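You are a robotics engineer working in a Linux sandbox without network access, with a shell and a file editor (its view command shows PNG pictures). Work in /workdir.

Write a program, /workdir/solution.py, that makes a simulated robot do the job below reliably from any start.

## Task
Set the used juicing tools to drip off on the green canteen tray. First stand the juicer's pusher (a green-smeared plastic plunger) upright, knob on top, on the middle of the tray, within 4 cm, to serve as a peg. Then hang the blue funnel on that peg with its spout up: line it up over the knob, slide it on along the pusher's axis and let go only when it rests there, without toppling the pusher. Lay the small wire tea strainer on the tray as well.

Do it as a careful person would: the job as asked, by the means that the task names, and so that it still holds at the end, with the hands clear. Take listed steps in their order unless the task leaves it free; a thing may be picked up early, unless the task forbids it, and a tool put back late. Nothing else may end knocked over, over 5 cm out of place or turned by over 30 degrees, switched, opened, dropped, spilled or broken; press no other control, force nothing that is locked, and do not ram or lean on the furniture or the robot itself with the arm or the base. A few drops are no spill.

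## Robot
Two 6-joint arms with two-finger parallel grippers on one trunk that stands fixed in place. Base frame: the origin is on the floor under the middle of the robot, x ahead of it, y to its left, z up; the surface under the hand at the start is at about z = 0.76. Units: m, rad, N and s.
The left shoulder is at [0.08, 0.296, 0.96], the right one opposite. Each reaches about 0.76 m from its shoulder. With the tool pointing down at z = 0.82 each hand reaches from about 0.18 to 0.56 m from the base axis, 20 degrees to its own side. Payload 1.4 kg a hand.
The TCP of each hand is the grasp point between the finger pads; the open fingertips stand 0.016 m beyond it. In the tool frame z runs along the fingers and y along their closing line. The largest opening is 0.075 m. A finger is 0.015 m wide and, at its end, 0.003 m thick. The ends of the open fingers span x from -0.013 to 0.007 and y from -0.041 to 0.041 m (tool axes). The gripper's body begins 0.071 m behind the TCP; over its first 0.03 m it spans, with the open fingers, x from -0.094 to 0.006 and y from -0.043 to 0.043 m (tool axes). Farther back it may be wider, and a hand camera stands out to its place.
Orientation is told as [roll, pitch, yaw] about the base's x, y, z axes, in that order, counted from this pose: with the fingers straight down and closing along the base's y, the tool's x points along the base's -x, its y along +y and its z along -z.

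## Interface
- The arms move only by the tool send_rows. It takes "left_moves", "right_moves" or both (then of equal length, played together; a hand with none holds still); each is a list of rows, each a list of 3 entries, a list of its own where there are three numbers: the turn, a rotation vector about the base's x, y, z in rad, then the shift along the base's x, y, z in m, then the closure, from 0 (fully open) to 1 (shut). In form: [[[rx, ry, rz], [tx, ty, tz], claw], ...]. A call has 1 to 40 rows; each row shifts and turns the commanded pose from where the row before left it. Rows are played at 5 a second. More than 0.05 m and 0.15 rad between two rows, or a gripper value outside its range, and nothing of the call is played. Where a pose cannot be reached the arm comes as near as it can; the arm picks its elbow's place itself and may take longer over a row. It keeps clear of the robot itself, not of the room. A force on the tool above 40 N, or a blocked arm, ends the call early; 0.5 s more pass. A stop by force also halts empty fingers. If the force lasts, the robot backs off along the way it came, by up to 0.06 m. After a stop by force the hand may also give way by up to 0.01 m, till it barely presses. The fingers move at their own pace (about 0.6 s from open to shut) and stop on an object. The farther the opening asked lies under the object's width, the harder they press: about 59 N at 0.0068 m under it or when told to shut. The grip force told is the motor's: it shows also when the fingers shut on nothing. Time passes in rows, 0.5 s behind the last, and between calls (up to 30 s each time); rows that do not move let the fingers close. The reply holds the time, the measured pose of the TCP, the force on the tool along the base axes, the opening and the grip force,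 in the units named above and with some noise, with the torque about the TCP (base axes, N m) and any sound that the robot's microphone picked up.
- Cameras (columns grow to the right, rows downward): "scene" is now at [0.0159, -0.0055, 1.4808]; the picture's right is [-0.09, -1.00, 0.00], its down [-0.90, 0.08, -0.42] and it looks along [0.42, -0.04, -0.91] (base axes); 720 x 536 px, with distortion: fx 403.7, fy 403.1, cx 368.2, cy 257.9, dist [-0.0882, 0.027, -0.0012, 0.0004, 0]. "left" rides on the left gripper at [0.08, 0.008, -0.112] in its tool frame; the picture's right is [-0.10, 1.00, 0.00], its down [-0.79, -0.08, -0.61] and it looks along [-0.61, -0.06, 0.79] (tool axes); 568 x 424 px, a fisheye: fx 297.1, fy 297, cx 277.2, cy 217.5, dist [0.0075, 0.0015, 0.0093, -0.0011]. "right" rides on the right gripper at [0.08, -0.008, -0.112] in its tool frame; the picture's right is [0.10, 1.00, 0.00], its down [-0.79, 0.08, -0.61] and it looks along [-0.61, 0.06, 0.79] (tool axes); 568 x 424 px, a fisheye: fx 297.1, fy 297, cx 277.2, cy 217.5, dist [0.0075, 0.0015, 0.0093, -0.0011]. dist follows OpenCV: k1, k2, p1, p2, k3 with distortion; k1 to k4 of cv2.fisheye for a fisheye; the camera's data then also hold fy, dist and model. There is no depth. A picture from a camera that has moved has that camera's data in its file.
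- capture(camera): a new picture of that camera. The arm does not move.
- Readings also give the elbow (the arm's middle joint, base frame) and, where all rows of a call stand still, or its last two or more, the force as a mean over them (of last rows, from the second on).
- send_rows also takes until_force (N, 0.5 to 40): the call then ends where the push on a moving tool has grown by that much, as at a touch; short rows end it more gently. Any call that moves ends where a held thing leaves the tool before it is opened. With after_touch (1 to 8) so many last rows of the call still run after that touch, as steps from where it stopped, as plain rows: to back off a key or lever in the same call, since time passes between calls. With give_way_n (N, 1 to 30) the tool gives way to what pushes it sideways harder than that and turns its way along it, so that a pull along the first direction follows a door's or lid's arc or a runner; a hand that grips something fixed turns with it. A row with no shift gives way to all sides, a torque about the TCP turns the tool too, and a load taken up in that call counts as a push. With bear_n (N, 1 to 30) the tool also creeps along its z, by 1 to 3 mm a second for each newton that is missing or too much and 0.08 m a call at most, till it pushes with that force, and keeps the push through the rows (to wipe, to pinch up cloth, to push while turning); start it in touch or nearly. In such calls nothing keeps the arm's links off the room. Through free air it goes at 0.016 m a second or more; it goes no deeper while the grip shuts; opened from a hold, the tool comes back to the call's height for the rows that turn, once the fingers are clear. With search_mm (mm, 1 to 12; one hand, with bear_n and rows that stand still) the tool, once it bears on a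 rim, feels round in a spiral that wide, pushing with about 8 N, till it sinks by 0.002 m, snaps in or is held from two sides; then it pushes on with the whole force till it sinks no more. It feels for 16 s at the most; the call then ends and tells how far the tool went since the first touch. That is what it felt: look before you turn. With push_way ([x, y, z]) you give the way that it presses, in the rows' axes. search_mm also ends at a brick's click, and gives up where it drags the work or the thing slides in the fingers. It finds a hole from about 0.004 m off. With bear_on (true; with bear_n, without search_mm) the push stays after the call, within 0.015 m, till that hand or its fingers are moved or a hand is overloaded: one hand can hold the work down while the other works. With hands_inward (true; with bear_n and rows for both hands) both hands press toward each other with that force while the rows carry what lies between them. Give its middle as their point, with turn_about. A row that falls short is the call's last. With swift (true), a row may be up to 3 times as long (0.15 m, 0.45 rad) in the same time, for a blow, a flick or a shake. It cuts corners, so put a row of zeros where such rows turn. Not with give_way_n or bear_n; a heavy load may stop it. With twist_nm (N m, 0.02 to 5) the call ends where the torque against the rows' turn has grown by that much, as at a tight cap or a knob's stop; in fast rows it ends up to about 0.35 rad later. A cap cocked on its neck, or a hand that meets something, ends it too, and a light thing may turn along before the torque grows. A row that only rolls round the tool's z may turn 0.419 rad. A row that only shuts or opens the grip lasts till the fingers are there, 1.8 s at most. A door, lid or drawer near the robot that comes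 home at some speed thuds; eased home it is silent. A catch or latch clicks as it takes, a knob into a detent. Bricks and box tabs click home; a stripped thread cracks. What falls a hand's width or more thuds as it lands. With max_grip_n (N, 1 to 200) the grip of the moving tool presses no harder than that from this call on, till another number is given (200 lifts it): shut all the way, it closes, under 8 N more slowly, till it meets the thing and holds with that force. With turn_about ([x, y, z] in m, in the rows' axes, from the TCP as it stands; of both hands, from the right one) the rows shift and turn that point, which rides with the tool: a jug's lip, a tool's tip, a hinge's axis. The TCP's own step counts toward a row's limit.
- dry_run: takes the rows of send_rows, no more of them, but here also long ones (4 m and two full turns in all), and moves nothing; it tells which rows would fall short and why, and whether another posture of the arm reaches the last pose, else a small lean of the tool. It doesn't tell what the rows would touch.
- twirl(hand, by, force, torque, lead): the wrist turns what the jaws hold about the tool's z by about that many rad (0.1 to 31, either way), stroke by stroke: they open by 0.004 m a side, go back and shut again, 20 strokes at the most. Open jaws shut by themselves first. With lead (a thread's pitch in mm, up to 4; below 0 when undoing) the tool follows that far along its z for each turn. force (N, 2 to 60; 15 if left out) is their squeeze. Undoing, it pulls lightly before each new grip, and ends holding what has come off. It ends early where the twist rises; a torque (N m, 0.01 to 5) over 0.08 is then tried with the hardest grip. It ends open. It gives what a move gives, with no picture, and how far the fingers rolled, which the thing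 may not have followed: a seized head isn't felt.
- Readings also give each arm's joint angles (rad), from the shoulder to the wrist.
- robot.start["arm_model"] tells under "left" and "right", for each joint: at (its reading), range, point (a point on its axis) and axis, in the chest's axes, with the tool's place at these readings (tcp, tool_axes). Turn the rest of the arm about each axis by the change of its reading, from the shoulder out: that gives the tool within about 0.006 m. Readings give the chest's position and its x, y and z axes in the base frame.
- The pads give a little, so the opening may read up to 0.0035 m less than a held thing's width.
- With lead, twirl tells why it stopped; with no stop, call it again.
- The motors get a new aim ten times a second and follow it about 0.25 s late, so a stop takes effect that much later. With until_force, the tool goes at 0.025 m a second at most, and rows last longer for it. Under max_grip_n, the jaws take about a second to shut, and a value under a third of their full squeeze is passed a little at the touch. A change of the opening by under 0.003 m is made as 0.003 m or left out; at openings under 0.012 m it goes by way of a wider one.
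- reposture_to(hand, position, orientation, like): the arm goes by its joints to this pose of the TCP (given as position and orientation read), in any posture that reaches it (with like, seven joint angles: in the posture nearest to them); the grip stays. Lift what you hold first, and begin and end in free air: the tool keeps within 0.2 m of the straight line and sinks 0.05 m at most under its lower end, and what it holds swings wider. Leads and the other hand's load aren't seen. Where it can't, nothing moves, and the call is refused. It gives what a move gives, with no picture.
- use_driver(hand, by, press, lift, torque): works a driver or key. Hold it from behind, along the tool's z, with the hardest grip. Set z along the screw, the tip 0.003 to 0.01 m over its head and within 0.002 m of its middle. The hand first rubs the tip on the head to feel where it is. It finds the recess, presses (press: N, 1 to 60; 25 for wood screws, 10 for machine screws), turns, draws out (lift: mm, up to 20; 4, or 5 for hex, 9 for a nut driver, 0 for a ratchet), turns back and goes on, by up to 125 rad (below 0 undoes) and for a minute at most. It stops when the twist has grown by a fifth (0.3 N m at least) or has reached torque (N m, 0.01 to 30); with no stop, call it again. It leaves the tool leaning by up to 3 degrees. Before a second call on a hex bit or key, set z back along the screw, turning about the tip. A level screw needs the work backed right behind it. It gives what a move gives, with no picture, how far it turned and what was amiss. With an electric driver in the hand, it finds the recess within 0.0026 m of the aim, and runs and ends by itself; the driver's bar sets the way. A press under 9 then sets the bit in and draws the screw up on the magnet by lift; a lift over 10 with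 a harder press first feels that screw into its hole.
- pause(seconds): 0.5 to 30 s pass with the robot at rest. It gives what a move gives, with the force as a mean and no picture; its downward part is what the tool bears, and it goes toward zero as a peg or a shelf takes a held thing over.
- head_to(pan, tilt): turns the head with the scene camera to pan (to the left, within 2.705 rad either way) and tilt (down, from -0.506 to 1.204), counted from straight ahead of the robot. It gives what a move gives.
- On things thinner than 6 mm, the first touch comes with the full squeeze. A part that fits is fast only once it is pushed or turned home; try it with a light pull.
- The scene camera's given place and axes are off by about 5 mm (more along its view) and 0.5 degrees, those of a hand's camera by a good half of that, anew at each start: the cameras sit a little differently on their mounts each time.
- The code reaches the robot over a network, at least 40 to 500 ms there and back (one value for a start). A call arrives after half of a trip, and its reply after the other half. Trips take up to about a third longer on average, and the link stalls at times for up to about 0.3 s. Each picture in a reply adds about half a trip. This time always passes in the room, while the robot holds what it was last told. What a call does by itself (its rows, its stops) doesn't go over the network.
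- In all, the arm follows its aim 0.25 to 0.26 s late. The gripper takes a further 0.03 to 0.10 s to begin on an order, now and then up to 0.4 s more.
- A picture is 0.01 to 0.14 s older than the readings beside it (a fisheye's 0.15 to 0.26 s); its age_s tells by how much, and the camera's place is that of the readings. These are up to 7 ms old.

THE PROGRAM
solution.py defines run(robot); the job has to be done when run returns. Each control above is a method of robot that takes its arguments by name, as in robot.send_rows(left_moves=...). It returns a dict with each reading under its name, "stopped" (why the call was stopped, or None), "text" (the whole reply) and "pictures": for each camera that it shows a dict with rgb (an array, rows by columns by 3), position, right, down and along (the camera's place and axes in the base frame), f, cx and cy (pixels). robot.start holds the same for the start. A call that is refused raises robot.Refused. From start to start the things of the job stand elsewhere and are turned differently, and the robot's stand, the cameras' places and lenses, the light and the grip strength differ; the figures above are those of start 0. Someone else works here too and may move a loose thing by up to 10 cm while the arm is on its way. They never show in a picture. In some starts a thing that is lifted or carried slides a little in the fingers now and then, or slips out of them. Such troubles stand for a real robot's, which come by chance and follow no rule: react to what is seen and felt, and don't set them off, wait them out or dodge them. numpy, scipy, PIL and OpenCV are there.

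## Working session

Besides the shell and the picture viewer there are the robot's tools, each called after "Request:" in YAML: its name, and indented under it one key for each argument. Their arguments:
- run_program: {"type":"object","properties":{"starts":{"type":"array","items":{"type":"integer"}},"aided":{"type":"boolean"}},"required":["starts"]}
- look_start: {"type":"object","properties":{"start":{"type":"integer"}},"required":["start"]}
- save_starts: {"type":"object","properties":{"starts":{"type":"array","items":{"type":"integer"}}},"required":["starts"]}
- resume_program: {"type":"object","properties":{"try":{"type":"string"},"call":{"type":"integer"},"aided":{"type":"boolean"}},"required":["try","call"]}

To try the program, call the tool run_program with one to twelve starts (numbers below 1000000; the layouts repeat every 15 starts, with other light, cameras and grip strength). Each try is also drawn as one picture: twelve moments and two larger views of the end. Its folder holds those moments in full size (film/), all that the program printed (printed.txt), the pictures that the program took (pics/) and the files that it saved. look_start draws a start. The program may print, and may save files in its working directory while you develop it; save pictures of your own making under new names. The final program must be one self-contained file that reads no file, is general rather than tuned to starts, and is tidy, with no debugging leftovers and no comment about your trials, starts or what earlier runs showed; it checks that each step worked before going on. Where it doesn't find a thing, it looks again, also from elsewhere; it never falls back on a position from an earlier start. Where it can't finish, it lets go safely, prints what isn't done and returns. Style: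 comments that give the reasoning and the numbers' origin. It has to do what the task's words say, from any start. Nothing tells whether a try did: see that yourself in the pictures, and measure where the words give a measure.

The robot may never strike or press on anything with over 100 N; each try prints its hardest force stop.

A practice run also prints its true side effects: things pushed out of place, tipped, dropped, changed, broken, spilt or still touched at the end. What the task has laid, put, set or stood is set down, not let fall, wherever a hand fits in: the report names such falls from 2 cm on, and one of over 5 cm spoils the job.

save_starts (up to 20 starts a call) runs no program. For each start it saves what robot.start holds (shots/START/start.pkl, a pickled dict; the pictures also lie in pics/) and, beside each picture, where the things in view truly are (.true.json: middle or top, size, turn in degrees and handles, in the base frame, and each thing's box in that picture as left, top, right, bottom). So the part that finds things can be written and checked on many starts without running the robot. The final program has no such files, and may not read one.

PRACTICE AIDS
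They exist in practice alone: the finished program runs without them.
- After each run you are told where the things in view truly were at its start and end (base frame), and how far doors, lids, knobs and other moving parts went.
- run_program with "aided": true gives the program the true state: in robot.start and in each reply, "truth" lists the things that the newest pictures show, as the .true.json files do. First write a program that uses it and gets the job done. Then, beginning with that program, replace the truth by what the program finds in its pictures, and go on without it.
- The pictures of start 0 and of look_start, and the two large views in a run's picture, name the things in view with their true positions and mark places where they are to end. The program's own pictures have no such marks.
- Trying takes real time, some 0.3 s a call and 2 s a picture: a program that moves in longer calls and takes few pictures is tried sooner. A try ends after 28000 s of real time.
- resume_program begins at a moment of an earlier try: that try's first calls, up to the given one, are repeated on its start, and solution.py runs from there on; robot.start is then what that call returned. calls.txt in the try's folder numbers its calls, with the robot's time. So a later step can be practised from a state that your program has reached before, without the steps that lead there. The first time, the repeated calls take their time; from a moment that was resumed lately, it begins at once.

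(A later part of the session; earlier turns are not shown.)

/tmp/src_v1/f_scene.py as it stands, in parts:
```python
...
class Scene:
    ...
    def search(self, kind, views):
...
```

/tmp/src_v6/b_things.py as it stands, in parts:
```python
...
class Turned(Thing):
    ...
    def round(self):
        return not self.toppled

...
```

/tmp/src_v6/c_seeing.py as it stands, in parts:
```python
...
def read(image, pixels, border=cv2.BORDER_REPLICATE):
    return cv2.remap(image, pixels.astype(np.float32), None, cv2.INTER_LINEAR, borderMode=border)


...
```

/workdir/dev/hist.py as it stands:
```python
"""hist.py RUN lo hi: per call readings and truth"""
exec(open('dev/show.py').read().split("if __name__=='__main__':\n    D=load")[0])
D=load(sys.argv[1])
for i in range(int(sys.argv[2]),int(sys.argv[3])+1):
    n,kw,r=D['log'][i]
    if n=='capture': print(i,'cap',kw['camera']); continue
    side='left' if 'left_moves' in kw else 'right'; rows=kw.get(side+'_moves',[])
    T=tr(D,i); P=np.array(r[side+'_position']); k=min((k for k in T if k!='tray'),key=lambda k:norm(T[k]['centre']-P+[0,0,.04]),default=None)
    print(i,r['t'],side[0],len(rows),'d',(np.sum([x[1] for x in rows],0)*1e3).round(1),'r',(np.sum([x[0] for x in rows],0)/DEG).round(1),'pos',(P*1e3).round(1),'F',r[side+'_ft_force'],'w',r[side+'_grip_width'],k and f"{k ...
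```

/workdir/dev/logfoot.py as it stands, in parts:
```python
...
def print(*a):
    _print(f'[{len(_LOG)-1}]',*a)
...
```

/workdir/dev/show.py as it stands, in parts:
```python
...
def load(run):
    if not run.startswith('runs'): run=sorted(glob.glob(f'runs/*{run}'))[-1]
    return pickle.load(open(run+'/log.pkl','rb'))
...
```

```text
truly, at the start (base frame, m): juicer pusher middle [0.676, 0.242, 0.833], turned -171.0 degrees; serving tray top [0.414, -0.087, 0.764], turned 91.0 degrees; funnel middle [0.42, 0.22, 0.822], turned -90.0 degrees; tea strainer middle [0.289, 0.249, 0.784], turned -91.0 degrees; pulp lump middle [0.409, 0.4, 0.779], turned -39.0 degrees; pulp lump middle [0.405, 0.421, 0.792], turned 99.0 degrees; canteen tray middle [0.414, -0.087, 0.771], turned 91.0 degrees; pulp box middle [0.406, 0.417, 0.805], turned -90.0 degrees; right juicer latch middle [0.489, 0.333, 0.89], turned to 0.0 degrees (shut 0.0, open 28.0); pulp lump middle [0.408, 0.429, 0.78], turned -89.0 degrees; pulp lump middle [0.437, 0.433, 0.782], turned 10.0 degrees; juicer lid middle [0.512, 0.417, 0.947], turned -90.0 degrees; sealer drawer middle [0.366, -0.462, 0.822], slid to 0.0 (shut 0.0, open 0.125); cup sealer middle [0.402, -0.457, 0.97], turned -90.0 degrees; juicer middle [0.534, 0.417, 0.835], turned -90.0 degrees; juicer strainer middle [0.54, 0.411, 0.889], turned -90.0 degrees
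truly, at the end (base frame, m): juicer pusher middle [0.417, -0.093, 0.837], turned 161.0 degrees; serving tray top [0.414, -0.087, 0.764], turned 91.0 degrees; funnel middle [0.406, -0.091, 0.913], turned 176.0 degrees; tea strainer middle [0.385, 0.044, 0.788], turned -164.0 degrees; film roll middle [0.406, -0.462, 1.152], turned to 0.0 degrees (shut 0.0, open 360.0); sealer plate middle [0.391, -0.462, 0.944], slid to 0.0 (shut 0.0, open 0.026); cup sealer middle [0.402, -0.457, 0.97], turned -90.0 degrees; juicer lid middle [0.512, 0.417, 0.947], turned -90.0 degrees; right juicer latch middle [0.489, 0.333, 0.89], turned to 0.0 degrees (shut 0.0, open 28.0); pulp lump middle [0.408, 0.401, 0.795], turned 160.0 degrees; sealer power switch middle [0.336, -0.547, 1.006], turned to -10.0 degrees (shut -10.0, open 10.0); pulp lump middle [0.405, 0.421, 0.792], turned 99.0 degrees; pulp box middle [0.406, 0.417, 0.805], turned -90.0 degrees; pulp lump middle [0.409, 0.4, 0.779], turned -39.0 degrees; left juicer latch middle [0.489, 0.501, 0.89], turned to 0.0 degrees (shut 0.0, open 28.0); pulp lump middle [0.408, 0.429, 0.78], turned -89.0 degrees
truly, parts that move: right juicer latch turns from 0 (shut) to 28 (open) degrees: 0 at the start, 0 to 0 on the way, 0 at the end; sealer drawer slides from 0 (shut) to 125 (open) mm: 0 at the start, 0 to 0 on the way, 0 at the end; film roll turns from 0 (shut) to 360 (open) degrees: 0 at the start, 0 to 0 on the way, 0 at the end; left juicer latch turns from 0 (shut) to 28 (open) degrees: 0 at the start, 0 to 0 on the way, 0 at the end; sealer power switch turns from -10 (shut) to 10 (open) degrees: -10 at the start, -10 to -10 on the way, -10 at the end; sealer plate slides from 0 (shut) to 26 (open) mm: 0 at the start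, 0 to 0 on the way, 0 at the end; tool drawer slides from 0 (shut) to 340 (open) mm: 0 at the start, 0 to 0 on the way, 0 at the end; golden syrup bottle flip lid turns from 0 (shut) to 150 (open) degrees: -0 at the start, -0 to -0 on the way, -0 at the end
[172] Done: all three tools are on the tray.

start 71: the program ran to its end; ended at 345 s after 198 calls; force stops 0; side effects: none; picture: runs/012_start71/film.png
truly, at the start (base frame, m): juicer pusher middle [0.651, 0.155, 0.833], turned 98.0 degrees; serving tray top [0.44, -0.14, 0.764], turned -90.0 degrees; funnel middle [0.463, 0.191, 0.822], turned 12.0 degrees; tea strainer middle [0.3, 0.21, 0.784], turned -90.0 degrees; pulp lump middle [0.405, 0.371, 0.792], turned 99.0 degrees; pulp box middle [0.406, 0.367, 0.805], turned -90.0 degrees; right juicer latch middle [0.489, 0.283, 0.89], turned to 0.0 degrees (shut 0.0, open 28.0); pulp lump middle [0.408, 0.379, 0.78], turned -89.0 degrees; canteen tray middle [0.44, -0.14, 0.771], turned -90.0 degrees; sealer drawer middle [0.366, -0.512, 0.822], slid to 0.0 (shut 0.0, open 0.125); cup sealer middle [0.402, -0.507, 0.97], turned -90.0 degrees; juicer lid middle [0.512, 0.367, 0.947], turned -90.0 degrees; juicer middle [0.534, 0.367, 0.835], turned -90.0 degrees; juicer strainer middle [0.54, 0.361, 0.889], turned -90.0 degrees; tool drawer middle [0.438, 0.2, 0.647], slid to 0.0 (shut 0.0, open 0.34); film roll middle [0.406, -0.512, 1.152], turned to -0.0 degrees (shut 0.0, open 360.0)
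truly, at the end (base frame, m): juicer pusher middle [0.442, -0.143, 0.837], turned 48.0 degrees; serving tray top [0.44, -0.14, 0.764], turned -90.0 degrees; funnel middle [0.445, -0.152, 0.914], turned -67.0 degrees; tea strainer middle [0.404, -0.013, 0.788], turned -152.0 degrees; juicer lid middle [0.512, 0.367, 0.947], turned -90.0 degrees; right juicer latch middle [0.489, 0.283, 0.89], turned to 0.0 degrees (shut 0.0, open 28.0); left juicer latch middle [0.489, 0.451, 0.89], turned to 0.0 degrees (shut 0.0, open 28.0); pulp lump middle [0.408, 0.351, 0.795], turned 160.0 degrees; pulp lump middle [0.405, 0.371, 0.792], turned 99.0 degrees; film roll middle [0.406, -0.512, 1.152], turned to -0.0 degrees (shut 0.0, open 360.0); sealer plate middle [0.391, -0.512, 0.944], slid to -0.0 (shut 0.0, open 0.026); pulp box middle [0.406, 0.367, 0.805], turned -90.0 degrees; cup sealer middle [0.402, -0.507, 0.97], turned -90.0 degrees; pulp lump middle [0.408, 0.379, 0.78], turned -89.0 degrees; juicer strainer middle [0.54, 0.361, 0.889], turned -90.0 degrees; yellow power lead middle [0.445, 0.63, 1.003]
truly, parts that move: right juicer latch turns from 0 (shut) to 28 (open) degrees: 0 at the start, 0 to 0 on the way, 0 at the end; sealer drawer slides from 0 (shut) to 125 (open) mm: 0 at the start, 0 to 0 on the way, 0 at the end; tool drawer slides from 0 (shut) to 340 (open) mm: 0 at the start, 0 to 0 on the way, 0 at the end; film roll turns from 0 (shut) to 360 (open) degrees: -0 at the start, -0 to -0 on the way, -0 at the end; left juicer latch turns from 0 (shut) to 28 (open) degrees: 0 at the start, 0 to 0 on the way, 0 at the end; sealer power switch turns from -10 (shut) to 10 (open) degrees: -10 at the start, -10 to -10 on the way, -10 at the end; sealer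 plate slides from 0 (shut) to 26 (open) mm: -0 at the start, -0 to -0 on the way, -0 at the end; golden syrup bottle flip lid turns from 0 (shut) to 150 (open) degrees: -0 at the start, -0 to -0 on the way, -0 at the end
[116] Could not lay the strainer on the tray yet: the strainer is not where it was
[136] Could not lay the strainer on the tray yet: neither hand can move the strainer
[198] Done: all three tools are on the tray.

start 72: the program ran to its end; ended at 307 s after 207 calls; force stops 0; side effects: none; picture: runs/012_start72/film.png
truly, at the start (base frame, m): juicer pusher middle [0.612, 0.13, 0.833], turned -139.0 degrees; serving tray top [0.49, -0.19, 0.764], turned -90.0 degrees; funnel middle [0.47, 0.12, 0.822], turned -90.0 degrees; tea strainer middle [0.351, 0.199, 0.784], turned -87.0 degrees; pulp lump middle [0.455, 0.321, 0.792], turned 99.0 degrees; pulp lump middle [0.458, 0.301, 0.795], turned 160.0 degrees; pulp box middle [0.456, 0.317, 0.805], turned -90.0 degrees; pulp lump middle [0.459, 0.3, 0.779], turned -39.0 degrees; pulp lump middle [0.458, 0.329, 0.78], turned -89.0 degrees; canteen tray middle [0.49, -0.19, 0.771], turned -90.0 degrees; pulp lump middle [0.487, 0.329, 0.797], turned -149.0 degrees; pulp lump middle [0.488, 0.299, 0.789], turned -108.0 degrees; pulp lump middle [0.487, 0.333, 0.782], turned 10.0 degrees; right juicer latch middle [0.539, 0.233, 0.89], turned to 0.0 degrees (shut 0.0, open 28.0); left juicer latch middle [0.539, 0.401, 0.89], turned to 0.0 degrees (shut 0.0, open 28.0); juicer lid middle [0.562, 0.317, 0.947], turned -90.0 degrees
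truly, at the end (base frame, m): juicer pusher middle [0.492, -0.194, 0.837], turned 147.0 degrees; serving tray top [0.49, -0.19, 0.764], turned -90.0 degrees; funnel middle [0.492, -0.204, 0.914], turned -87.0 degrees; tea strainer middle [0.464, -0.053, 0.788], turned -1.0 degrees; juicer lid middle [0.562, 0.317, 0.947], turned -90.0 degrees; left juicer latch middle [0.539, 0.401, 0.89], turned to 0.0 degrees (shut 0.0, open 28.0); pulp lump middle [0.455, 0.321, 0.792], turned 99.0 degrees; yellow power lead middle [0.495, 0.58, 1.003]; pulp lump middle [0.458, 0.301, 0.795], turned 160.0 degrees; pulp box middle [0.456, 0.317, 0.805], turned -90.0 degrees; pulp lump middle [0.458, 0.329, 0.78], turned -89.0 degrees; pulp lump middle [0.459, 0.3, 0.779], turned -39.0 degrees; right juicer latch middle [0.539, 0.233, 0.89], turned to 0.0 degrees (shut 0.0, open 28.0); pulp lump middle [0.487, 0.333, 0.782], turned 10.0 degrees; juicer strainer middle [0.59, 0.311, 0.889], turned -90.0 degrees; film roll middle [0.456, -0.562, 1.152], turned to -0.0 degrees (shut 0.0, open 360.0)
truly, parts that move: right juicer latch turns from 0 (shut) to 28 (open) degrees: 0 at the start, 0 to 0 on the way, 0 at the end; left juicer latch turns from 0 (shut) to 28 (open) degrees: 0 at the start, 0 to 0 on the way, 0 at the end; sealer drawer slides from 0 (shut) to 125 (open) mm: 0 at the start, 0 to 0 on the way, 0 at the end; sealer power switch turns from -10 (shut) to 10 (open) degrees: -10 at the start, -10 to -10 on the way, -10 at the end; film roll turns from 0 (shut) to 360 (open) degrees: -0 at the start, -0 to -0 on the way, -0 at the end; sealer plate slides from 0 (shut) to 26 (open) mm: -0 at the start, -0 to -0 on the way, -0 at the end; tool drawer slides from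 0 (shut) to 340 (open) mm: 0 at the start, 0 to 0 on the way, 0 at the end
[29] Could not stand the pusher on the middle of the tray yet: the left arm was stopped: stopped in row 4 (left hand): the held thing left the tool; the commanded pose is now the measured one
[207] Done: all three tools are on the tray.

start 73: the program ran to its end; ended at 253 s after 182 calls; force stops 0; side effects: none; picture: runs/012_start73/film.png
truly, at the start (base frame, m): juicer pusher middle [0.619, 0.134, 0.833], turned -117.0 degrees; serving tray top [0.44, -0.14, 0.764], turned -90.0 degrees; funnel middle [0.459, 0.184, 0.822], turned -112.0 degrees; tea strainer middle [0.3, 0.21, 0.784], turned -90.0 degrees; pulp lump middle [0.405, 0.371, 0.792], turned 99.0 degrees; pulp box middle [0.406, 0.367, 0.805], turned -90.0 degrees; right juicer latch middle [0.489, 0.283, 0.89], turned to 0.0 degrees (shut 0.0, open 28.0); pulp lump middle [0.408, 0.379, 0.78], turned -89.0 degrees; canteen tray middle [0.44, -0.14, 0.771], turned -90.0 degrees; sealer drawer middle [0.366, -0.512, 0.822], slid to 0.0 (shut 0.0, open 0.125); cup sealer middle [0.402, -0.507, 0.97], turned -90.0 degrees; juicer lid middle [0.512, 0.367, 0.947], turned -90.0 degrees; juicer middle [0.534, 0.367, 0.835], turned -90.0 degrees; juicer strainer middle [0.54, 0.361, 0.889], turned -90.0 degrees; tool drawer middle [0.438, 0.2, 0.647], slid to 0.0 (shut 0.0, open 0.34); film roll middle [0.406, -0.512, 1.152], turned to -0.0 degrees (shut 0.0, open 360.0)
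truly, at the end (base frame, m): juicer pusher middle [0.442, -0.146, 0.837], turned -157.0 degrees; serving tray top [0.44, -0.14, 0.764], turned -90.0 degrees; funnel middle [0.432, -0.141, 0.913], turned 157.0 degrees; tea strainer middle [0.405, -0.014, 0.788], turned -151.0 degrees; juicer lid middle [0.512, 0.367, 0.947], turned -90.0 degrees; right juicer latch middle [0.489, 0.283, 0.89], turned to 0.0 degrees (shut 0.0, open 28.0); pulp lump middle [0.408, 0.351, 0.795], turned 160.0 degrees; pulp lump middle [0.405, 0.371, 0.792], turned 99.0 degrees; pulp box middle [0.406, 0.367, 0.805], turned -90.0 degrees; left juicer latch middle [0.489, 0.451, 0.89], turned to 0.0 degrees (shut 0.0, open 28.0); film roll middle [0.406, -0.512, 1.152], turned to -0.0 degrees (shut 0.0, open 360.0); pulp lump middle [0.409, 0.35, 0.779], turned -39.0 degrees; pulp lump middle [0.408, 0.379, 0.78], turned -89.0 degrees; sealer plate middle [0.391, -0.512, 0.944], slid to -0.0 (shut 0.0, open 0.026); cup sealer middle [0.402, -0.507, 0.97], turned -90.0 degrees; juicer strainer middle [0.54, 0.361, 0.889], turned -90.0 degrees
truly, parts that move: right juicer latch turns from 0 (shut) to 28 (open) degrees: 0 at the start, 0 to 0 on the way, 0 at the end; sealer drawer slides from 0 (shut) to 125 (open) mm: 0 at the start, 0 to 0 on the way, 0 at the end; tool drawer slides from 0 (shut) to 340 (open) mm: 0 at the start, 0 to 0 on the way, 0 at the end; film roll turns from 0 (shut) to 360 (open) degrees: -0 at the start, -0 to -0 on the way, -0 at the end; left juicer latch turns from 0 (shut) to 28 (open) degrees: 0 at the start, 0 to 0 on the way, 0 at the end; sealer power switch turns from -10 (shut) to 10 (open) degrees: -10 at the start, -10 to -10 on the way, -10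 at the end; sealer plate slides from 0 (shut) to 26 (open) mm: -0 at the start, -0 to -0 on the way, -0 at the end; golden syrup bottle flip lid turns from 0 (shut) to 150 (open) degrees: -0 at the start, -0 to -0 on the way, -0 at the end
[182] Done: all three tools are on the tray.

start 74: the program ran to its end; ended at 265 s after 182 calls; force stops 0; side effects: none; picture: runs/012_start74/film.png
truly, at the start (base frame, m): juicer pusher middle [0.648, 0.19, 0.833], turned 89.0 degrees; serving tray top [0.39, -0.14, 0.764], turned -90.0 degrees; funnel middle [0.407, 0.171, 0.822], turned 19.0 degrees; tea strainer middle [0.229, 0.336, 0.784], turned 93.0 degrees; canteen tray middle [0.39, -0.14, 0.771], turned -90.0 degrees; pulp lump middle [0.355, 0.371, 0.792], turned 99.0 degrees; pulp box middle [0.356, 0.367, 0.805], turned -90.0 degrees; cup sealer middle [0.352, -0.507, 0.97], turned -90.0 degrees; left juicer latch middle [0.439, 0.451, 0.89], turned to 0.0 degrees (shut 0.0, open 28.0); pulp lump middle [0.358, 0.351, 0.795], turned 160.0 degrees; sealer drawer middle [0.316, -0.512, 0.822], slid to 0.0 (shut 0.0, open 0.125); yellow power lead middle [0.395, 0.63, 1.003]; plastic cup middle [0.491, 0.504, 0.823], turned 110.0 degrees; juicer lid middle [0.462, 0.367, 0.947], turned -90.0 degrees; juicer middle [0.484, 0.367, 0.835], turned -90.0 degrees; juicer strainer middle [0.49, 0.361, 0.889], turned -90.0 degrees
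truly, at the end (base frame, m): juicer pusher middle [0.396, -0.146, 0.837], turned 40.0 degrees; serving tray top [0.39, -0.14, 0.764], turned -90.0 degrees; funnel middle [0.402, -0.152, 0.915], turned -40.0 degrees; tea strainer middle [0.361, -0.01, 0.788], turned -165.0 degrees; juicer lid middle [0.462, 0.367, 0.947], turned -90.0 degrees; right juicer latch middle [0.439, 0.283, 0.89], turned to 0.0 degrees (shut 0.0, open 28.0); left juicer latch middle [0.439, 0.451, 0.89], turned to 0.0 degrees (shut 0.0, open 28.0); pulp lump middle [0.358, 0.351, 0.795], turned 160.0 degrees; pulp box middle [0.356, 0.367, 0.805], turned -90.0 degrees; pulp lump middle [0.355, 0.371, 0.792], turned 99.0 degrees; juicer strainer middle [0.49, 0.361, 0.889], turned -90.0 degrees; film roll middle [0.356, -0.512, 1.152], turned to -0.0 degrees (shut 0.0, open 360.0); pulp lump middle [0.358, 0.379, 0.78], turned -89.0 degrees; cup sealer middle [0.352, -0.507, 0.97], turned -90.0 degrees; sealer plate middle [0.341, -0.512, 0.944], slid to -0.0 (shut 0.0, open 0.026); yellow power lead middle [0.395, 0.63, 1.003]
truly, parts that move: left juicer latch turns from 0 (shut) to 28 (open) degrees: 0 at the start, 0 to 0 on the way, 0 at the end; sealer drawer slides from 0 (shut) to 125 (open) mm: 0 at the start, 0 to 0 on the way, 0 at the end; right juicer latch turns from 0 (shut) to 28 (open) degrees: 0 at the start, 0 to 0 on the way, 0 at the end; film roll turns from 0 (shut) to 360 (open) degrees: -0 at the start, -0 to -0 on the way, -0 at the end; sealer plate slides from 0 (shut) to 26 (open) mm: -0 at the start, -0 to -0 on the way, -0 at the end; sealer power switch turns from -10 (shut) to 10 (open) degrees: -10 at the start, -10 to -10 on the way, -10 at the end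; tool drawer slides from 0 (shut) to 340 (open) mm: 0 at the start, 0 to 0 on the way, 0 at the end; golden syrup bottle flip lid turns from 0 (shut) to 150 (open) degrees: -0 at the start, -0 to -0 on the way, -0 at the end
[182] Done: all three tools are on the tray.
```

```bash
cd /workdir; python3 dev/show.py 012_start68 ev 100 203 | grep -v evidence | cut -c1-220; echo; python3 dev/hist.py 012_start68 124 146 | cut -c1-250
```

```text
101 FIT17 follow funnel t[3, -2, 0] p[3, -2, 0] s[3, -3, 0] f[2, -3, 0] sup t1.0 s0.8 f0.86 | t0.98 p0.94 s0.81 f0.79 | t0.96 p0.93 s0.48 f1.0
101 in hand 0.71 width 0.0162 slid [ 0. -0.  0.] [ 0. -0. -0.]
105 FIT18 follow funnel t[3, -2, 0] p[3, -2, 0] s[3, -3, 0] f[3, -3, -1] sup t0.98 s0.6 f0.88 | t0.98 p0.98 s0.82 f0.94 | t0.95 p0.81 s0.42 f0.98
105 in hand 0.72 width 0.0162 slid [ 0. -0.  0.] [0. 0. 0.]
115 lowered -1.3 after 8 p[0.397, -0.196, 0.838]3 f[0.409, -0.197, 0.915]1
119 FIT19 follow funnel t[3, -2, 0] p[1, -3, 1] s[3, -3, 0] f[4, -2, 0] sup t1.0 p0.02 s0.59 f0.87 | t0.98 p0.45 s0.79 f1.0 | t0.93 p0.87 s0.63 f0.96
119 in hand 0.73 width 0.0162 slid [ 0. -0.  0.] [ 0.  0. -0.]
119 rests True [ 5.1  2.7 -0.3  0.6 -1.7 -0.2]
122 route [[0.24, -0.24, 1.07]] 0.015 0.03
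127 FIT20 survey t[1, -2, 0] p[4, -6, 0] s[1, -4, 0] f[5, -1, 4] sup t0.92 p0.35 s0.81 f0.7 | t0.89 p0.9 s0.76 f0.86 | t0.97 p0.5 s0.75 f0.82
127 plan right strainer 0.022 site [0.066 0.    0.023] lean 30 z [-0.    0.5  -0.87] x [ 0.   -0.87 -0.5 ] 108
127 route [[0.251, 0.149, 0.858]] 0.03 0.03
130 FIT21 watch strainer p[4, -6, 0] s[0, -2, 0] f[5, -1, 4] sup s0.64
130 match 0.51 shift 0.002
132 FIT22 watch strainer p[4, -6, 0] s[-1, -2, 0] f[5, -1, 4] sup s0.61
132 match 0.5 shift 0.001
134 FIT23 watch strainer p[4, -6, 0] s[-2, -1, 0] f[5, -1, 4] sup s0.66
134 match 0.45 shift 0.001
143 route [[0.24, -0.24, 1.07]] 0.029 0.03
148 FIT24 survey t[2, -3, 0] p[4, -5, 0] s[2, -4, 0] f[5, -2, 4] sup t0.96 p0.32 s0.82 f0.7 | t0.91 p0.9 s0.79 f0.82 | t0.98 p0.45 s0.83 f0.82
148 plan left strainer 0.025 site [0.066 0.    0.023] lean 10 z [ 0.   -0.17 -0.98] x [-0.    0.98 -0.17] 108
148 route [[0.254, 0.348, 1.075], [0.201, 0.236, 0.928], [0.251, 0.186, 0.858]] 0.023 0.03
151 FIT25 watch strainer p[4, -5, 0] s[-4, -9, 0] f[5, -2, 4] sup t0.87 s0.81
151 match 0.65 shift 0.008
153 FIT26 watch strainer p[4, -5, 0] s[-5, -8, 0] f[5, -2, 4] sup t0.92 s0.81
153 match 0.72 shift 0.002
155 FIT27 watch strainer p[4, -5, 0] s[-5, -9, 0] f[5, -2, 4] sup t0.98 s0.74
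155 match 0.65 shift 0.001
157 FIT28 watch strainer t[2, -3, 0] p[4, -5, 0] s[-4, -12, 0] f[5, -2, 4] sup t0.92 s0.64
157 match 0.66 shift 0.003
163 width 0.0169
165 in hand 0.84 width 0.0169 slid [-0.  1. -1.] [ 1. -0.  4.]
165 place 0.024 [0.015 0.135 0.004 0.    0.    3.142]
165 route [[0.243, 0.171, 0.849], [0.34, -0.058, 0.86], [0.34, -0.058, 0.86]] 0.03 0.03
169 FIT29 follow strainer t[2, -3, 0] p[4, -5, 0] s[0, 0, 7] f[5, -2, 4] sup t1.0 p0.85 s0.98 f0.3 | t0.97 p0.28 s0.42 f0.7 | t0.93 p0.55 s0.81 f0.7
169 in hand 0.87 width 0.0169 slid [-0.  1.  1.] [-0. -0. -0.]
174 FIT30 follow strainer t[2, -3, 0] p[4, -5, 0] s[-2, -5, 1] f[5, -2, 4] sup t0.9 p0.63 s1.0 f0.31 | t0.95 p0.32 f0.67 | t0.98 p0.7 s0.87 f0.51
174 in hand 0.88 width 0.0169 slid [-0.  1. -0.] [ 0. -0. -1.]
179 FIT31 follow strainer t[2, -3, 0] p[4, -5, 0] s[-1, -5, 6] f[5, -2, 4] sup t0.91 p0.29 s1.0 f0.29 | t0.91 p0.3 f0.7 | t1.0 p0.78 s0.93 f0.35
179 in hand 0.88 width 0.0169 slid [-0. -0. -0.] [ 0.  0. -0.]
191 lowered 3.8 after 7 p[0.394, -0.197, 0.837]0 f[0.403, -0.2, 0.914]3
195 FIT32 follow strainer t[2, -3, 0] p[4, -5, 0] s[-1, -6, 6] f[5, -2, 4] sup t0.99 p0.31 s0.99 f0.21 | t0.89 p0.3 f0.7 | t1.0 p0.65 s0.88 f0.21
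195 in hand 0.86 width 0.0169 slid [-0.  0.  0.] [ 0.  0. -0.]
195 rests True [ 2.3 -2.   3.8 -0.9  0.4 -0.1]
198 route [[0.282, -0.0, 0.896], [0.25, 0.35, 1.07], [0.25, 0.35, 1.07]] 0.019 0.03
203 FIT33 survey t[3, -3, 0] p[5, -5, 0] s[2, -3, 2] f[6, -2, 4] sup t0.96 p0.35 s0.77 f0.7 | t0.97 p0.88 s0.58 f0.74 | t0.99 p0.5 s0.82 f0.86

124 181.4 r 3 d [0. 0. 0.] r [0. 0. 0.] pos [ 237.9 -240.7 1063.1] F [1.7, -0.4, -0.3] w 0.0749 f[0.403, -0.2, 0.914] 3 
125 cap scene
126 cap left
127 cap right
128 190.4 r 20 d [  12.4  385.2 -213.8] r [ 1.7 -1.5 65.4] pos [253.6 146.9 856.3] F [-1.3, -2.2, 1.0] w 0.0749 s[0.25, 0.16, 0.784] 0 
129 191.8 r 3 d [0. 0. 0.] r [0. 0. 0.] pos [253.7 146.8 855.8] F [-2.5, -4.9, -0.7] w 0.045 s[0.25, 0.16, 0.784] 0 
130 cap right
131 194.4 r 6 d [ -4.5  13.3 -30. ] r [ 1.  -1.7  1.4] pos [247.  160.2 830.1] F [0.5, -0.8, 0.3] w 0.045 s[0.25, 0.16, 0.784] 0 
132 cap right
133 197.1 r 6 d [  2.2   9.9 -30.5] r [-0.2 -1.7 -0.5] pos [248.7 167.  797.7] F [-1.3, -3.2, 0.1] w 0.045 s[0.25, 0.16, 0.784] 0 
134 cap right
135 199.5 r 5 d [  1.4   9.3 -20.1] r [-1.8 -1.9 -0. ] pos [250.  173.8 780.7] F [-2.0, -7.2, 3.1] w 0.045 s[0.25, 0.16, 0.784] 0 
136 200.8 r 3 d [ 0.3  2.7 -2.9] r [-0.1 -0.   0.3] pos [249.6 174.3 780.6] F [-2.1, -8.0, 4.4] w 0.045 s[0.25, 0.16, 0.784] 0 
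137 202.0 r 3 d [ 0.7  2.1 -2.7] r [ 0.9 -0.4  0.2] pos [249.5 174.5 780.5] F [-2.7, -8.1, 7.2] w 0.045 s[0.25, 0.16, 0.784] 0 
138 203.2 r 3 d [ 0.8  1.9 -2.6] r [ 0.9 -0.2  0.2] pos [249.6 174.8 780.5] F [0.6, -2.8, 8.6] w 0.045 s[0.25, 0.16, 0.784] 0 
139 204.5 r 3 d [ 0.7  1.7 -2.6] r [ 0.7 -0.1 -0.3] pos [249.6 174.9 780.3] F [-0.5, -4.0, 11.4] w 0.045 s[0.25, 0.16, 0.784] 0 
140 206.1 r 5 d [ -1.7 -12.3  18.7] r [0. 0. 0.] pos [250.8 173.6 781.1] F [0.7, 4.0, 1.8] w 0.045 s[0.25, 0.16, 0.784] 0 
141 207.3 r 3 d [0. 0. 0.] r [0. 0. 0.] pos [250.8 173.5 781.1] F [1.6, 3.0, 1.4] w 0.045 s[0.25, 0.16, 0.784] 0 
142 209.6 r 8 d [ -0.4 -20.9  50. ] r [0. 0. 0.] pos [247.4 154.6 824.5] F [1.2, 4.6, -2.2] w 0.045 s[0.25, 0.16, 0.784] 0 
143 210.7 r 0 d 0.0 r 0.0 pos [247.5 154.5 824.5] F [1.4, 4.2, -0.5] w 0.045 s[0.25, 0.16, 0.784] 0 
144 215.6 r 21 d [ -10.7 -397.8  234.9] r [ -2.9   3.3 -66.4] pos [ 237.4 -239.9 1059.4] F [-0.4, 1.2, -2.7] w 0.045 f[0.403, -0.2, 0.914] 3 
145 217.0 r 3 d [0. 0. 0.] r [0. 0. 0.] pos [ 237.2 -239.7 1059.7] F [0.8, -0.3, -1.7] w 0.0749 f[0.403, -0.2, 0.914] 3 
146 cap scene
```

```bash
cd /workdir; python3 dev/show.py 012_start71 ev 100 198 | cut -c1-220; cat dev/hist.py
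```

```text
103 FIT16 follow funnel t[0, 2, 0] f[6, 0, -1] p[2, 1, 0] s[3, 2, 0] sup t1.0 f0.6 p0.22 | t0.78 f0.98 p0.45 s0.68 | t0.99 f0.98 p0.79 s0.65
103 in hand 0.51 width 0.0167 slid [0. 1. 0.] [-1. -0.  2.]
103 rests True [ 4.4 -2.4 -4.2 -0.7 -1.  -0.1]
106 route [[0.25, 0.35, 1.07]] 0.022 0.03
111 FIT17 survey f[5, 2, 3] p[3, 4, 0] s[5, 4, 0] sup t0.91 f0.96 p0.38 s0.65 | t0.99 f0.98 p0.9 s0.81 | t0.97 f0.55 p0.95 s0.73
111 evidence funnel [ 0.446 -0.142  0.851] 0 1.6
111 evidence pusher [ 0.445 -0.141  0.764] 0 0.84
111 evidence strainer [0.305 0.167 0.76 ] 0 1.31
111 plan left strainer 0.019 site [0.066 0.    0.023] lean 10 z [ 0.    0.17 -0.98] x [-0.   -0.98 -0.17] 108
111 route [[0.254, 0.34, 1.087], [0.305, 0.225, 0.888], [0.305, 0.225, 0.858]] 0.016 0.03
114 FIT18 watch strainer f[5, 2, 3] p[3, 4, 0] s[-93, 36, 2] sup s0.01
114 match 0.02 shift 0.001
117 route [[0.25, 0.35, 1.07]] 0.021 0.03
122 FIT19 survey f[4, 2, 3] p[2, 3, 0] sup t0.91 f0.96 p0.45 | t0.91 f0.87 p0.92 | t0.92 f0.62 p1.0
122 evidence funnel [ 0.446 -0.142  0.851] 0 1.55
122 evidence pusher [ 0.445 -0.141  0.764] 0 0.81
122 evidence strainer [0.401 0.137 0.76 ] 0 0.92
122 evidence strainer [0.618 0.607 0.76 ] 0 0.53
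122 evidence strainer [0.613 0.51  0.76 ] 0 0.26
122 evidence strainer [0.654 0.23  0.76 ] 0 -0.29
122 evidence strainer [0.376 0.371 0.76 ] 0 0.5
122 evidence strainer [ 0.249 -0.186  0.76 ] 0 0.8
123 route [[0.22, 0.33, 1.02]] 0.03 0.03
128 FIT20 survey f[4, 2, 3] p[2, 4, 0] sup t0.92 f0.95 p0.4 | t0.97 f0.89 p0.88 | t0.9 f0.66 p0.92
128 evidence strainer [0.402 0.135 0.76 ] 0 0.82
128 evidence strainer [0.63  0.608 0.76 ] 0 0.28
128 evidence strainer [0.406 0.367 0.76 ] 0 0.73
128 evidence strainer [ 0.277 -0.158  0.76 ] 0 0.4
128 evidence strainer [ 0.277 -0.025  0.76 ] 0 0.65
128 evidence strainer [ 0.585 -0.154  0.76 ] 0 0.09
129 route [[0.24, 0.22, 1.06]] 0.03 0.03
131 route [[0.27, -0.12, 1.07]] 0.03 0.03
136 FIT21 survey t[-3, 6, 0] f[1, 3, 3] p[6, -3, 0] s[0, 6, 2] sup t0.94 f0.6 p0.12 s0.84 | t1.0 f0.67 p0.64 s0.91 | t0.97 f0.69 p0.4 s0.68
136 evidence strainer [0.4   0.137 0.76 ] 0 1.34
136 evidence strainer [0.401 0.388 0.76 ] 0 0.28
136 evidence strainer [ 0.248 -0.033  0.76 ] 0 0.78
136 evidence strainer [0.21  0.573 0.76 ] 0 0.61
136 evidence strainer [0.589 0.298 0.76 ] 0 0.64
136 evidence strainer [ 0.248 -0.12   0.76 ] 0 0.83
137 route [[0.22, 0.33, 1.02]] 0.03 0.03
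139 route [[0.25, -0.25, 1.06]] 0.03 0.03
144 FIT22 survey f[5, 1, 3] p[5, -1, 0] s[5, 2, 2] sup t0.98 f0.96 p0.25 s0.63 | t0.97 f0.85 p0.96 s0.82 | t0.95 f0.71 p0.48 s0.78
144 evidence funnel [ 0.447 -0.142  0.851] 0 1.59
144 evidence pusher [ 0.451 -0.146  0.764] 0 0.63
144 evidence strainer [0.402 0.134 0.76 ] 0 0.89
144 plan left strainer 0.003 site [0.052 0.    0.031] lean 10 z [-0.03  0.17 -0.98] x [-0.18  0.97  0.17] 108
144 route [[0.218, 0.323, 1.028], [0.344, 0.176, 0.928], [0.394, 0.176, 0.858]] 0.009 0.03
147 FIT23 watch strainer f[5, 1, 3] p[5, -1, 0] s[-1, 3, 2] sup t0.35 s0.76
147 match 0.69 shift 0.005
149 FIT24 watch strainer f[5, 1, 3] p[5, -1, 0] s[-1, 4, 2] sup s0.95
149 match 0.77 shift 0.001
151 FIT25 watch strainer f[5, 1, 3] p[5, -1, 0] s[0, 3, 2] sup t0.12 s0.88
151 match 0.82 shift 0.001
153 FIT26 watch strainer f[5, 1, 3] p[5, -1, 0] s[0, 3, 2] sup t0.18 s0.85
153 match 0.85 shift 0.0
154 width 0.017
157 in hand 0.87 width 0.017 slid [-0. -1.  0.] [ 2. -1.  0.]
157 place 0.015 [-0.075  0.105  0.004  0.     0.     0.524]
157 route [[0.387, 0.136, 0.862], [0.411, -0.007, 0.864], [0.411, -0.007, 0.864]] 0.0 0.03
161 FIT27 follow strainer t[1, 3, 0] f[5, 1, 3] p[5, -1, 0] s[7, 1, 3] sup t1.0 f0.36 p0.42 s0.99 | t0.93 f0.68 p0.22 s0.28 | t0.99 f0.71 p0.5 s0.48
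161 in hand 0.88 width 0.017 slid [-1. -1. -1.] [ 0.  0. -2.]
165 FIT28 follow strainer t[2, 2, 0] f[5, 1, 3] p[5, -1, 0] s[6, 3, 3] sup t1.0 f0.5 p0.35 s0.99 | t0.95 f0.79 p0.2 s0.4 | t0.96 f0.68 p0.35 s0.5
165 in hand 0.88 width 0.017 slid [-0. -1. -0.] [ 1. -0. -0.]
170 FIT29 follow strainer t[2, 2, 0] f[5, 1, 3] p[5, -1, 0] s[7, 2, 6] sup t0.98 f0.3 p0.27 s1.0 | t0.98 f0.6 p0.18 s0.38 | t0.98 f0.69 p0.52 s0.35
170 in hand 0.87 width 0.017 slid [-1. -1. -0.] [ 1. -0. -1.]
186 lowered 3.9 after 10 p[0.442, -0.143, 0.837]0 f[0.445, -0.152, 0.914]3
190 FIT30 follow strainer t[2, 2, 0] f[5, 1, 3] p[5, -1, 0] s[10, 2, 8] sup t1.0 f0.15 p0.29 s1.0 | t0.91 f0.76 p0.12 s0.18 | t0.99 f0.79 p0.52 s0.25
190 in hand 0.85 width 0.017 slid [-1.  0. -0.] [-0. -0. -1.]
190 rests True [ 6.2 -3.7  4.2 -3.  -2.5  0.3]
193 route [[0.25, 0.35, 1.07]] 0.005 0.03
198 FIT31 survey f[4, 2, 3] p[5, 2, 0] s[4, 6, 2] sup t0.98 f0.95 p0.15 s0.89 | t0.91 f0.97 p0.73 s0.82 | t0.98 f0.78 p0.52 s0.98
198 evidence funnel [ 0.445 -0.141  0.851] 0 1.6
198 evidence pusher [ 0.447 -0.144  0.764] 0 0.6
198 evidence strainer [ 0.368 -0.03   0.764] 0 2.2
"""hist.py RUN lo hi: per call readings and truth"""
exec(open('dev/show.py').read().split("if __name__=='__main__':\n    D=load")[0])
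D=load(sys.argv[1])
for i in range(int(sys.argv[2]),int(sys.argv[3])+1):
    n,kw,r=D['log'][i]
    if n=='capture': print(i,'cap',kw['camera']); continue
    side='left' if 'left_moves' in kw else 'right'; rows=kw.get(side+'_moves',[])
    T=tr(D,i); P=np.array(r[side+'_position']); k=min((k for k in T if k!='tray'),key=lambda k:norm(T[k]['centre']-P+[0,0,.04]),default=None)
    print(i,r['t'],side[0],len(rows),'d',(np.sum([x[1] for x in rows],0)*1e3).round(1),'r',(np.sum([x[0] for x in rows],0)/DEG).round(1),'pos',(P*1e3).round(1),'F',r[side+'_ft_force'],'w',r[side+'_grip_width'],k and f"{k[0]}{T[k]['centre']} {T[k]['tilt']}",r['stopped'] or '')
```

```bash
cd /workdir; cat dev/m2.py | head -30; python3 dev/m2.py 012_start71:22 012_start71:26 012_start68:23 012_start68:21
```

```text
exec(open('dev/show.py').read().split("if __name__=='__main__':\n    D=load")[0])
ims=[]
for a in sys.argv[1:]:
    run,f=a.split(':'); D=load(run)
    F=D['fits'][int(f)]
    ims+=[overlay(D,v) for v in F['views']]
    print(a,F['call'],{k:(v['centre'],v.get('tilt')) for k,v in tr(D,F['call']).items()})
sheet(ims)
012_start71:22 144 {'pusher': ([0.442, -0.143, 0.837], 0), 'funnel': ([0.445, -0.152, 0.914], 3), 'strainer': ([0.388, 0.178, 0.784], 3)}
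012_start71:26 153 {'pusher': ([0.442, -0.143, 0.837], 0), 'funnel': ([0.445, -0.152, 0.914], 3), 'strainer': ([0.388, 0.178, 0.784], 3)}
012_start68:23 134 {'pusher': ([0.394, -0.197, 0.837], 0), 'funnel': ([0.403, -0.2, 0.914], 3), 'strainer': ([0.25, 0.16, 0.784], 0)}
012_start68:21 130 {'pusher': ([0.394, -0.197, 0.837], 0), 'funnel': ([0.403, -0.2, 0.914], 3), 'strainer': ([0.25, 0.16, 0.784], 0)}
```

View /workdir/dev/m.png

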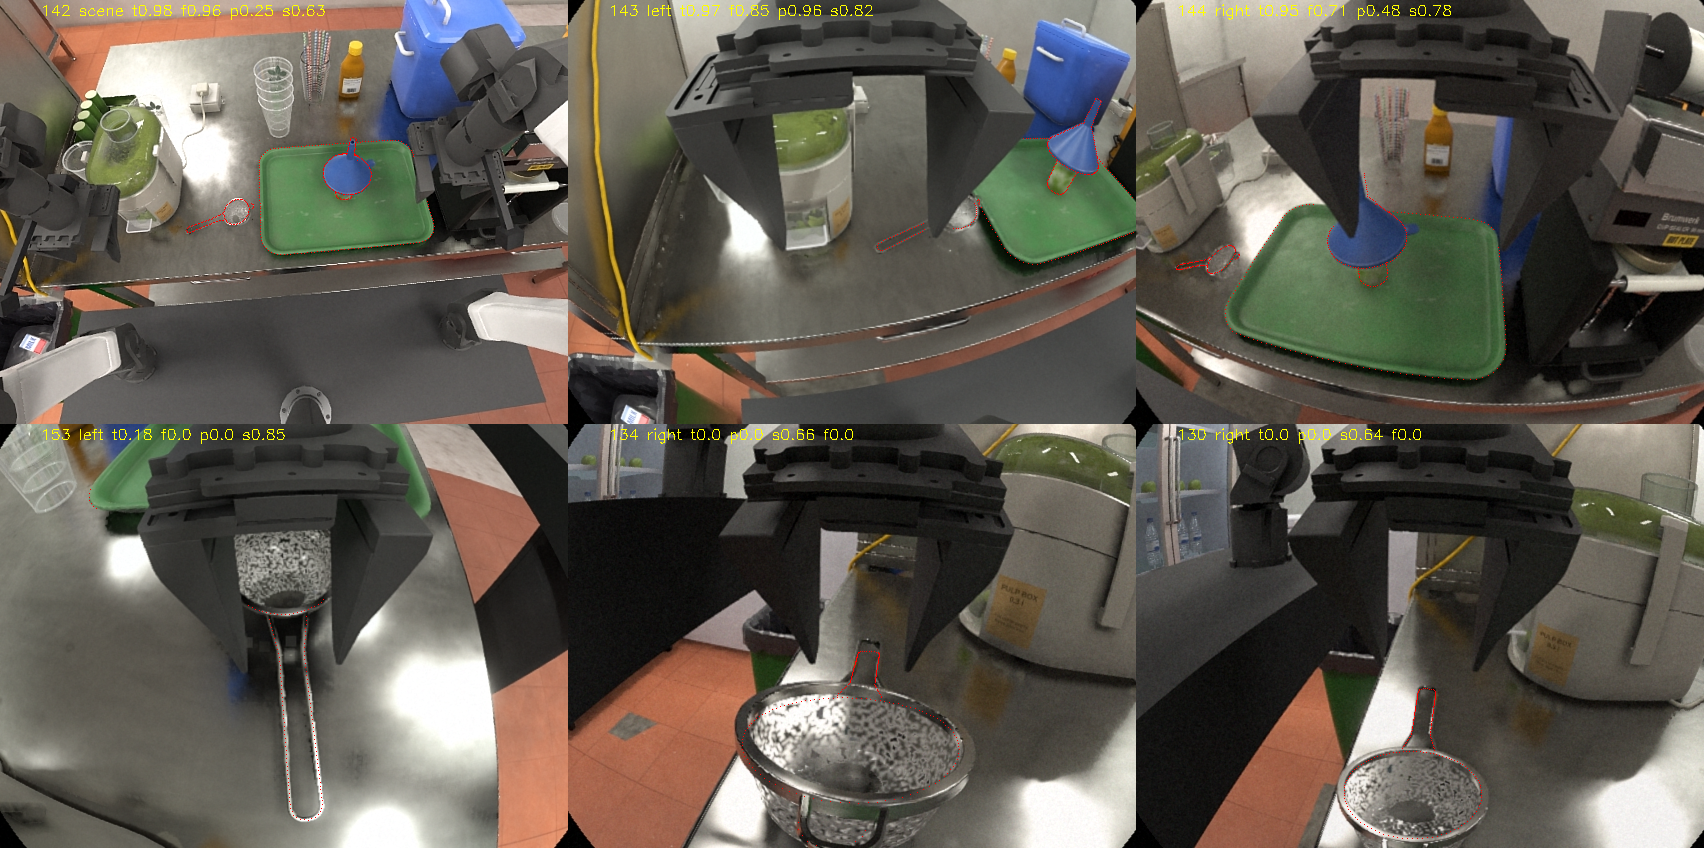

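```bash
cd /workdir; cat > dev/t20.py <<'E'
"""strainer picks: plan, watch matches, height error"""
exec(open('dev/show.py').read().split("if __name__=='__main__':\n    D=load")[0])
import glob,re
for run in sorted(glob.glob('runs/'+sys.argv[1])):
    D=load(run); ev=D['ev']
    for i,(c,t) in enumerate(ev):
        if t.startswith('plan') and 'strainer' in t:
            m=[];w=None;ih=''
            for c2,t2 in ev[i+1:]:
                if t2.startswith('plan') or t2.startswith('evidence'): break
                if t2.startswith('match'): m.append(t2.split()[1])
                if t2.startswith('width'): w=c2
                if t2.startswith('in hand'): ih=t2[8:]; break
            side=t.split()[1]
            F=D['log'][w][2][side+'_ft_force'][2] if w else None
            x=re.search(r' x \[(.*?)\]',t).group(1); site=re.search(r'site \[(.*?)\]',t).group(1).split()
            f=[f for f in D['fits'] if f['call']==c][0]; xs=np.array(x.split(),float)@f['things']['strainer'][:3,0]
            print(run[5:],c,side[0],t.split()[3],site[0],site[2],'lean',re.search(r'lean (\d+)',t).group(1),'cam', 'handle' if xs>0 else 'bowl  ',round(float(x.split()[2]),2),' '.join(m),'Fz',F,ih)
E
python3 dev/t20.py '00[89]*'; python3 dev/t20.py '012*'
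```

```text
012_start63 109 l 0.022 0.066 0.023 lean 30 cam handle -0.5 0.7 0.61 0.67 0.67 Fz 1.0 0.73 width 0.017 slid [ 0.  0. -1.] [-1. -1.  0.]
012_start64 125 l 0.026 0.066 0.023 lean 20 cam bowl   -0.34 0.51 0.58 0.56 0.62 Fz -0.5 0.63 width 0.0172 slid [2. 2. 0.] [ 2. -1.  1.]
012_start65 116 l 0.02 0.066 0.023 lean 20 cam bowl   -0.34 0.63 0.66 0.56 0.55 Fz 0.5 0.63 width 0.0172 slid [ 0. -3. -1.] [-2.  0. -3.]
012_start66 109 l 0.02 0.066 0.023 lean 20 cam bowl   -0.34 0.56 0.7 0.56 0.56 Fz 0.5 0.62 width 0.0171 slid [-1.  1.  0.] [ 1. -1.  1.]
012_start67 126 l 0.019 0.066 0.023 lean 10 cam bowl   0.17 0.62 0.62 0.59 0.58 Fz 1.0 0.58 width 0.0168 slid [ 4. -1.  1.] [-1. -2. 10.]
012_start68 127 r 0.022 0.066 0.023 lean 30 cam bowl   -0.5 0.51 0.5 0.45 Fz None 
012_start68 148 l 0.025 0.066 0.023 lean 10 cam handle -0.17 0.65 0.72 0.65 0.66 Fz 0.1 0.84 width 0.0169 slid [-0.  1. -1.] [ 1. -0.  4.]
012_start69 111 l 0.023 0.066 0.023 lean 10 cam bowl   -0.17 0.52 0.61 0.64 0.63 Fz -1.3 0.64 width 0.0171 slid [-0. -1.  0.] [ 1. -1. -2.]
012_start70 118 l 0.028 0.066 0.023 lean 0 cam bowl   -0.0 0.58 0.54 0.6 0.68 Fz -0.3 0.63 width 0.017 slid [ 1. -1.  0.] [ 0. -1. -1.]
012_start71 111 l 0.019 0.066 0.023 lean 10 cam bowl   -0.17 0.02 Fz None 
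012_start71 144 l 0.003 0.052 0.031 lean 10 cam handle 0.17 0.69 0.77 0.82 0.85 Fz 2.1 0.87 width 0.017 slid [-0. -1.  0.] [ 2. -1.  0.]
012_start72 151 l 0.014 0.066 0.023 lean 30 cam handle -0.5 0.62 0.57 0.51 0.5 Fz 0.2 0.73 width 0.017 slid [1. 1. 2.] [-1.  0.  0.]
012_start73 128 l 0.019 0.066 0.023 lean 10 cam bowl   -0.17 0.54 0.53 0.49 0.5 Fz 0.6 0.69 width 0.017 slid [ 0. -2. -1.] [ 0.  1. -2.]
012_start74 129 l 0.028 0.066 0.023 lean 0 cam bowl   -0.0 0.56 0.57 0.58 0.58 Fz 0.8 0.7 width 0.017 slid [ 3. -0. -1.] [-1.  1. -2.]
```

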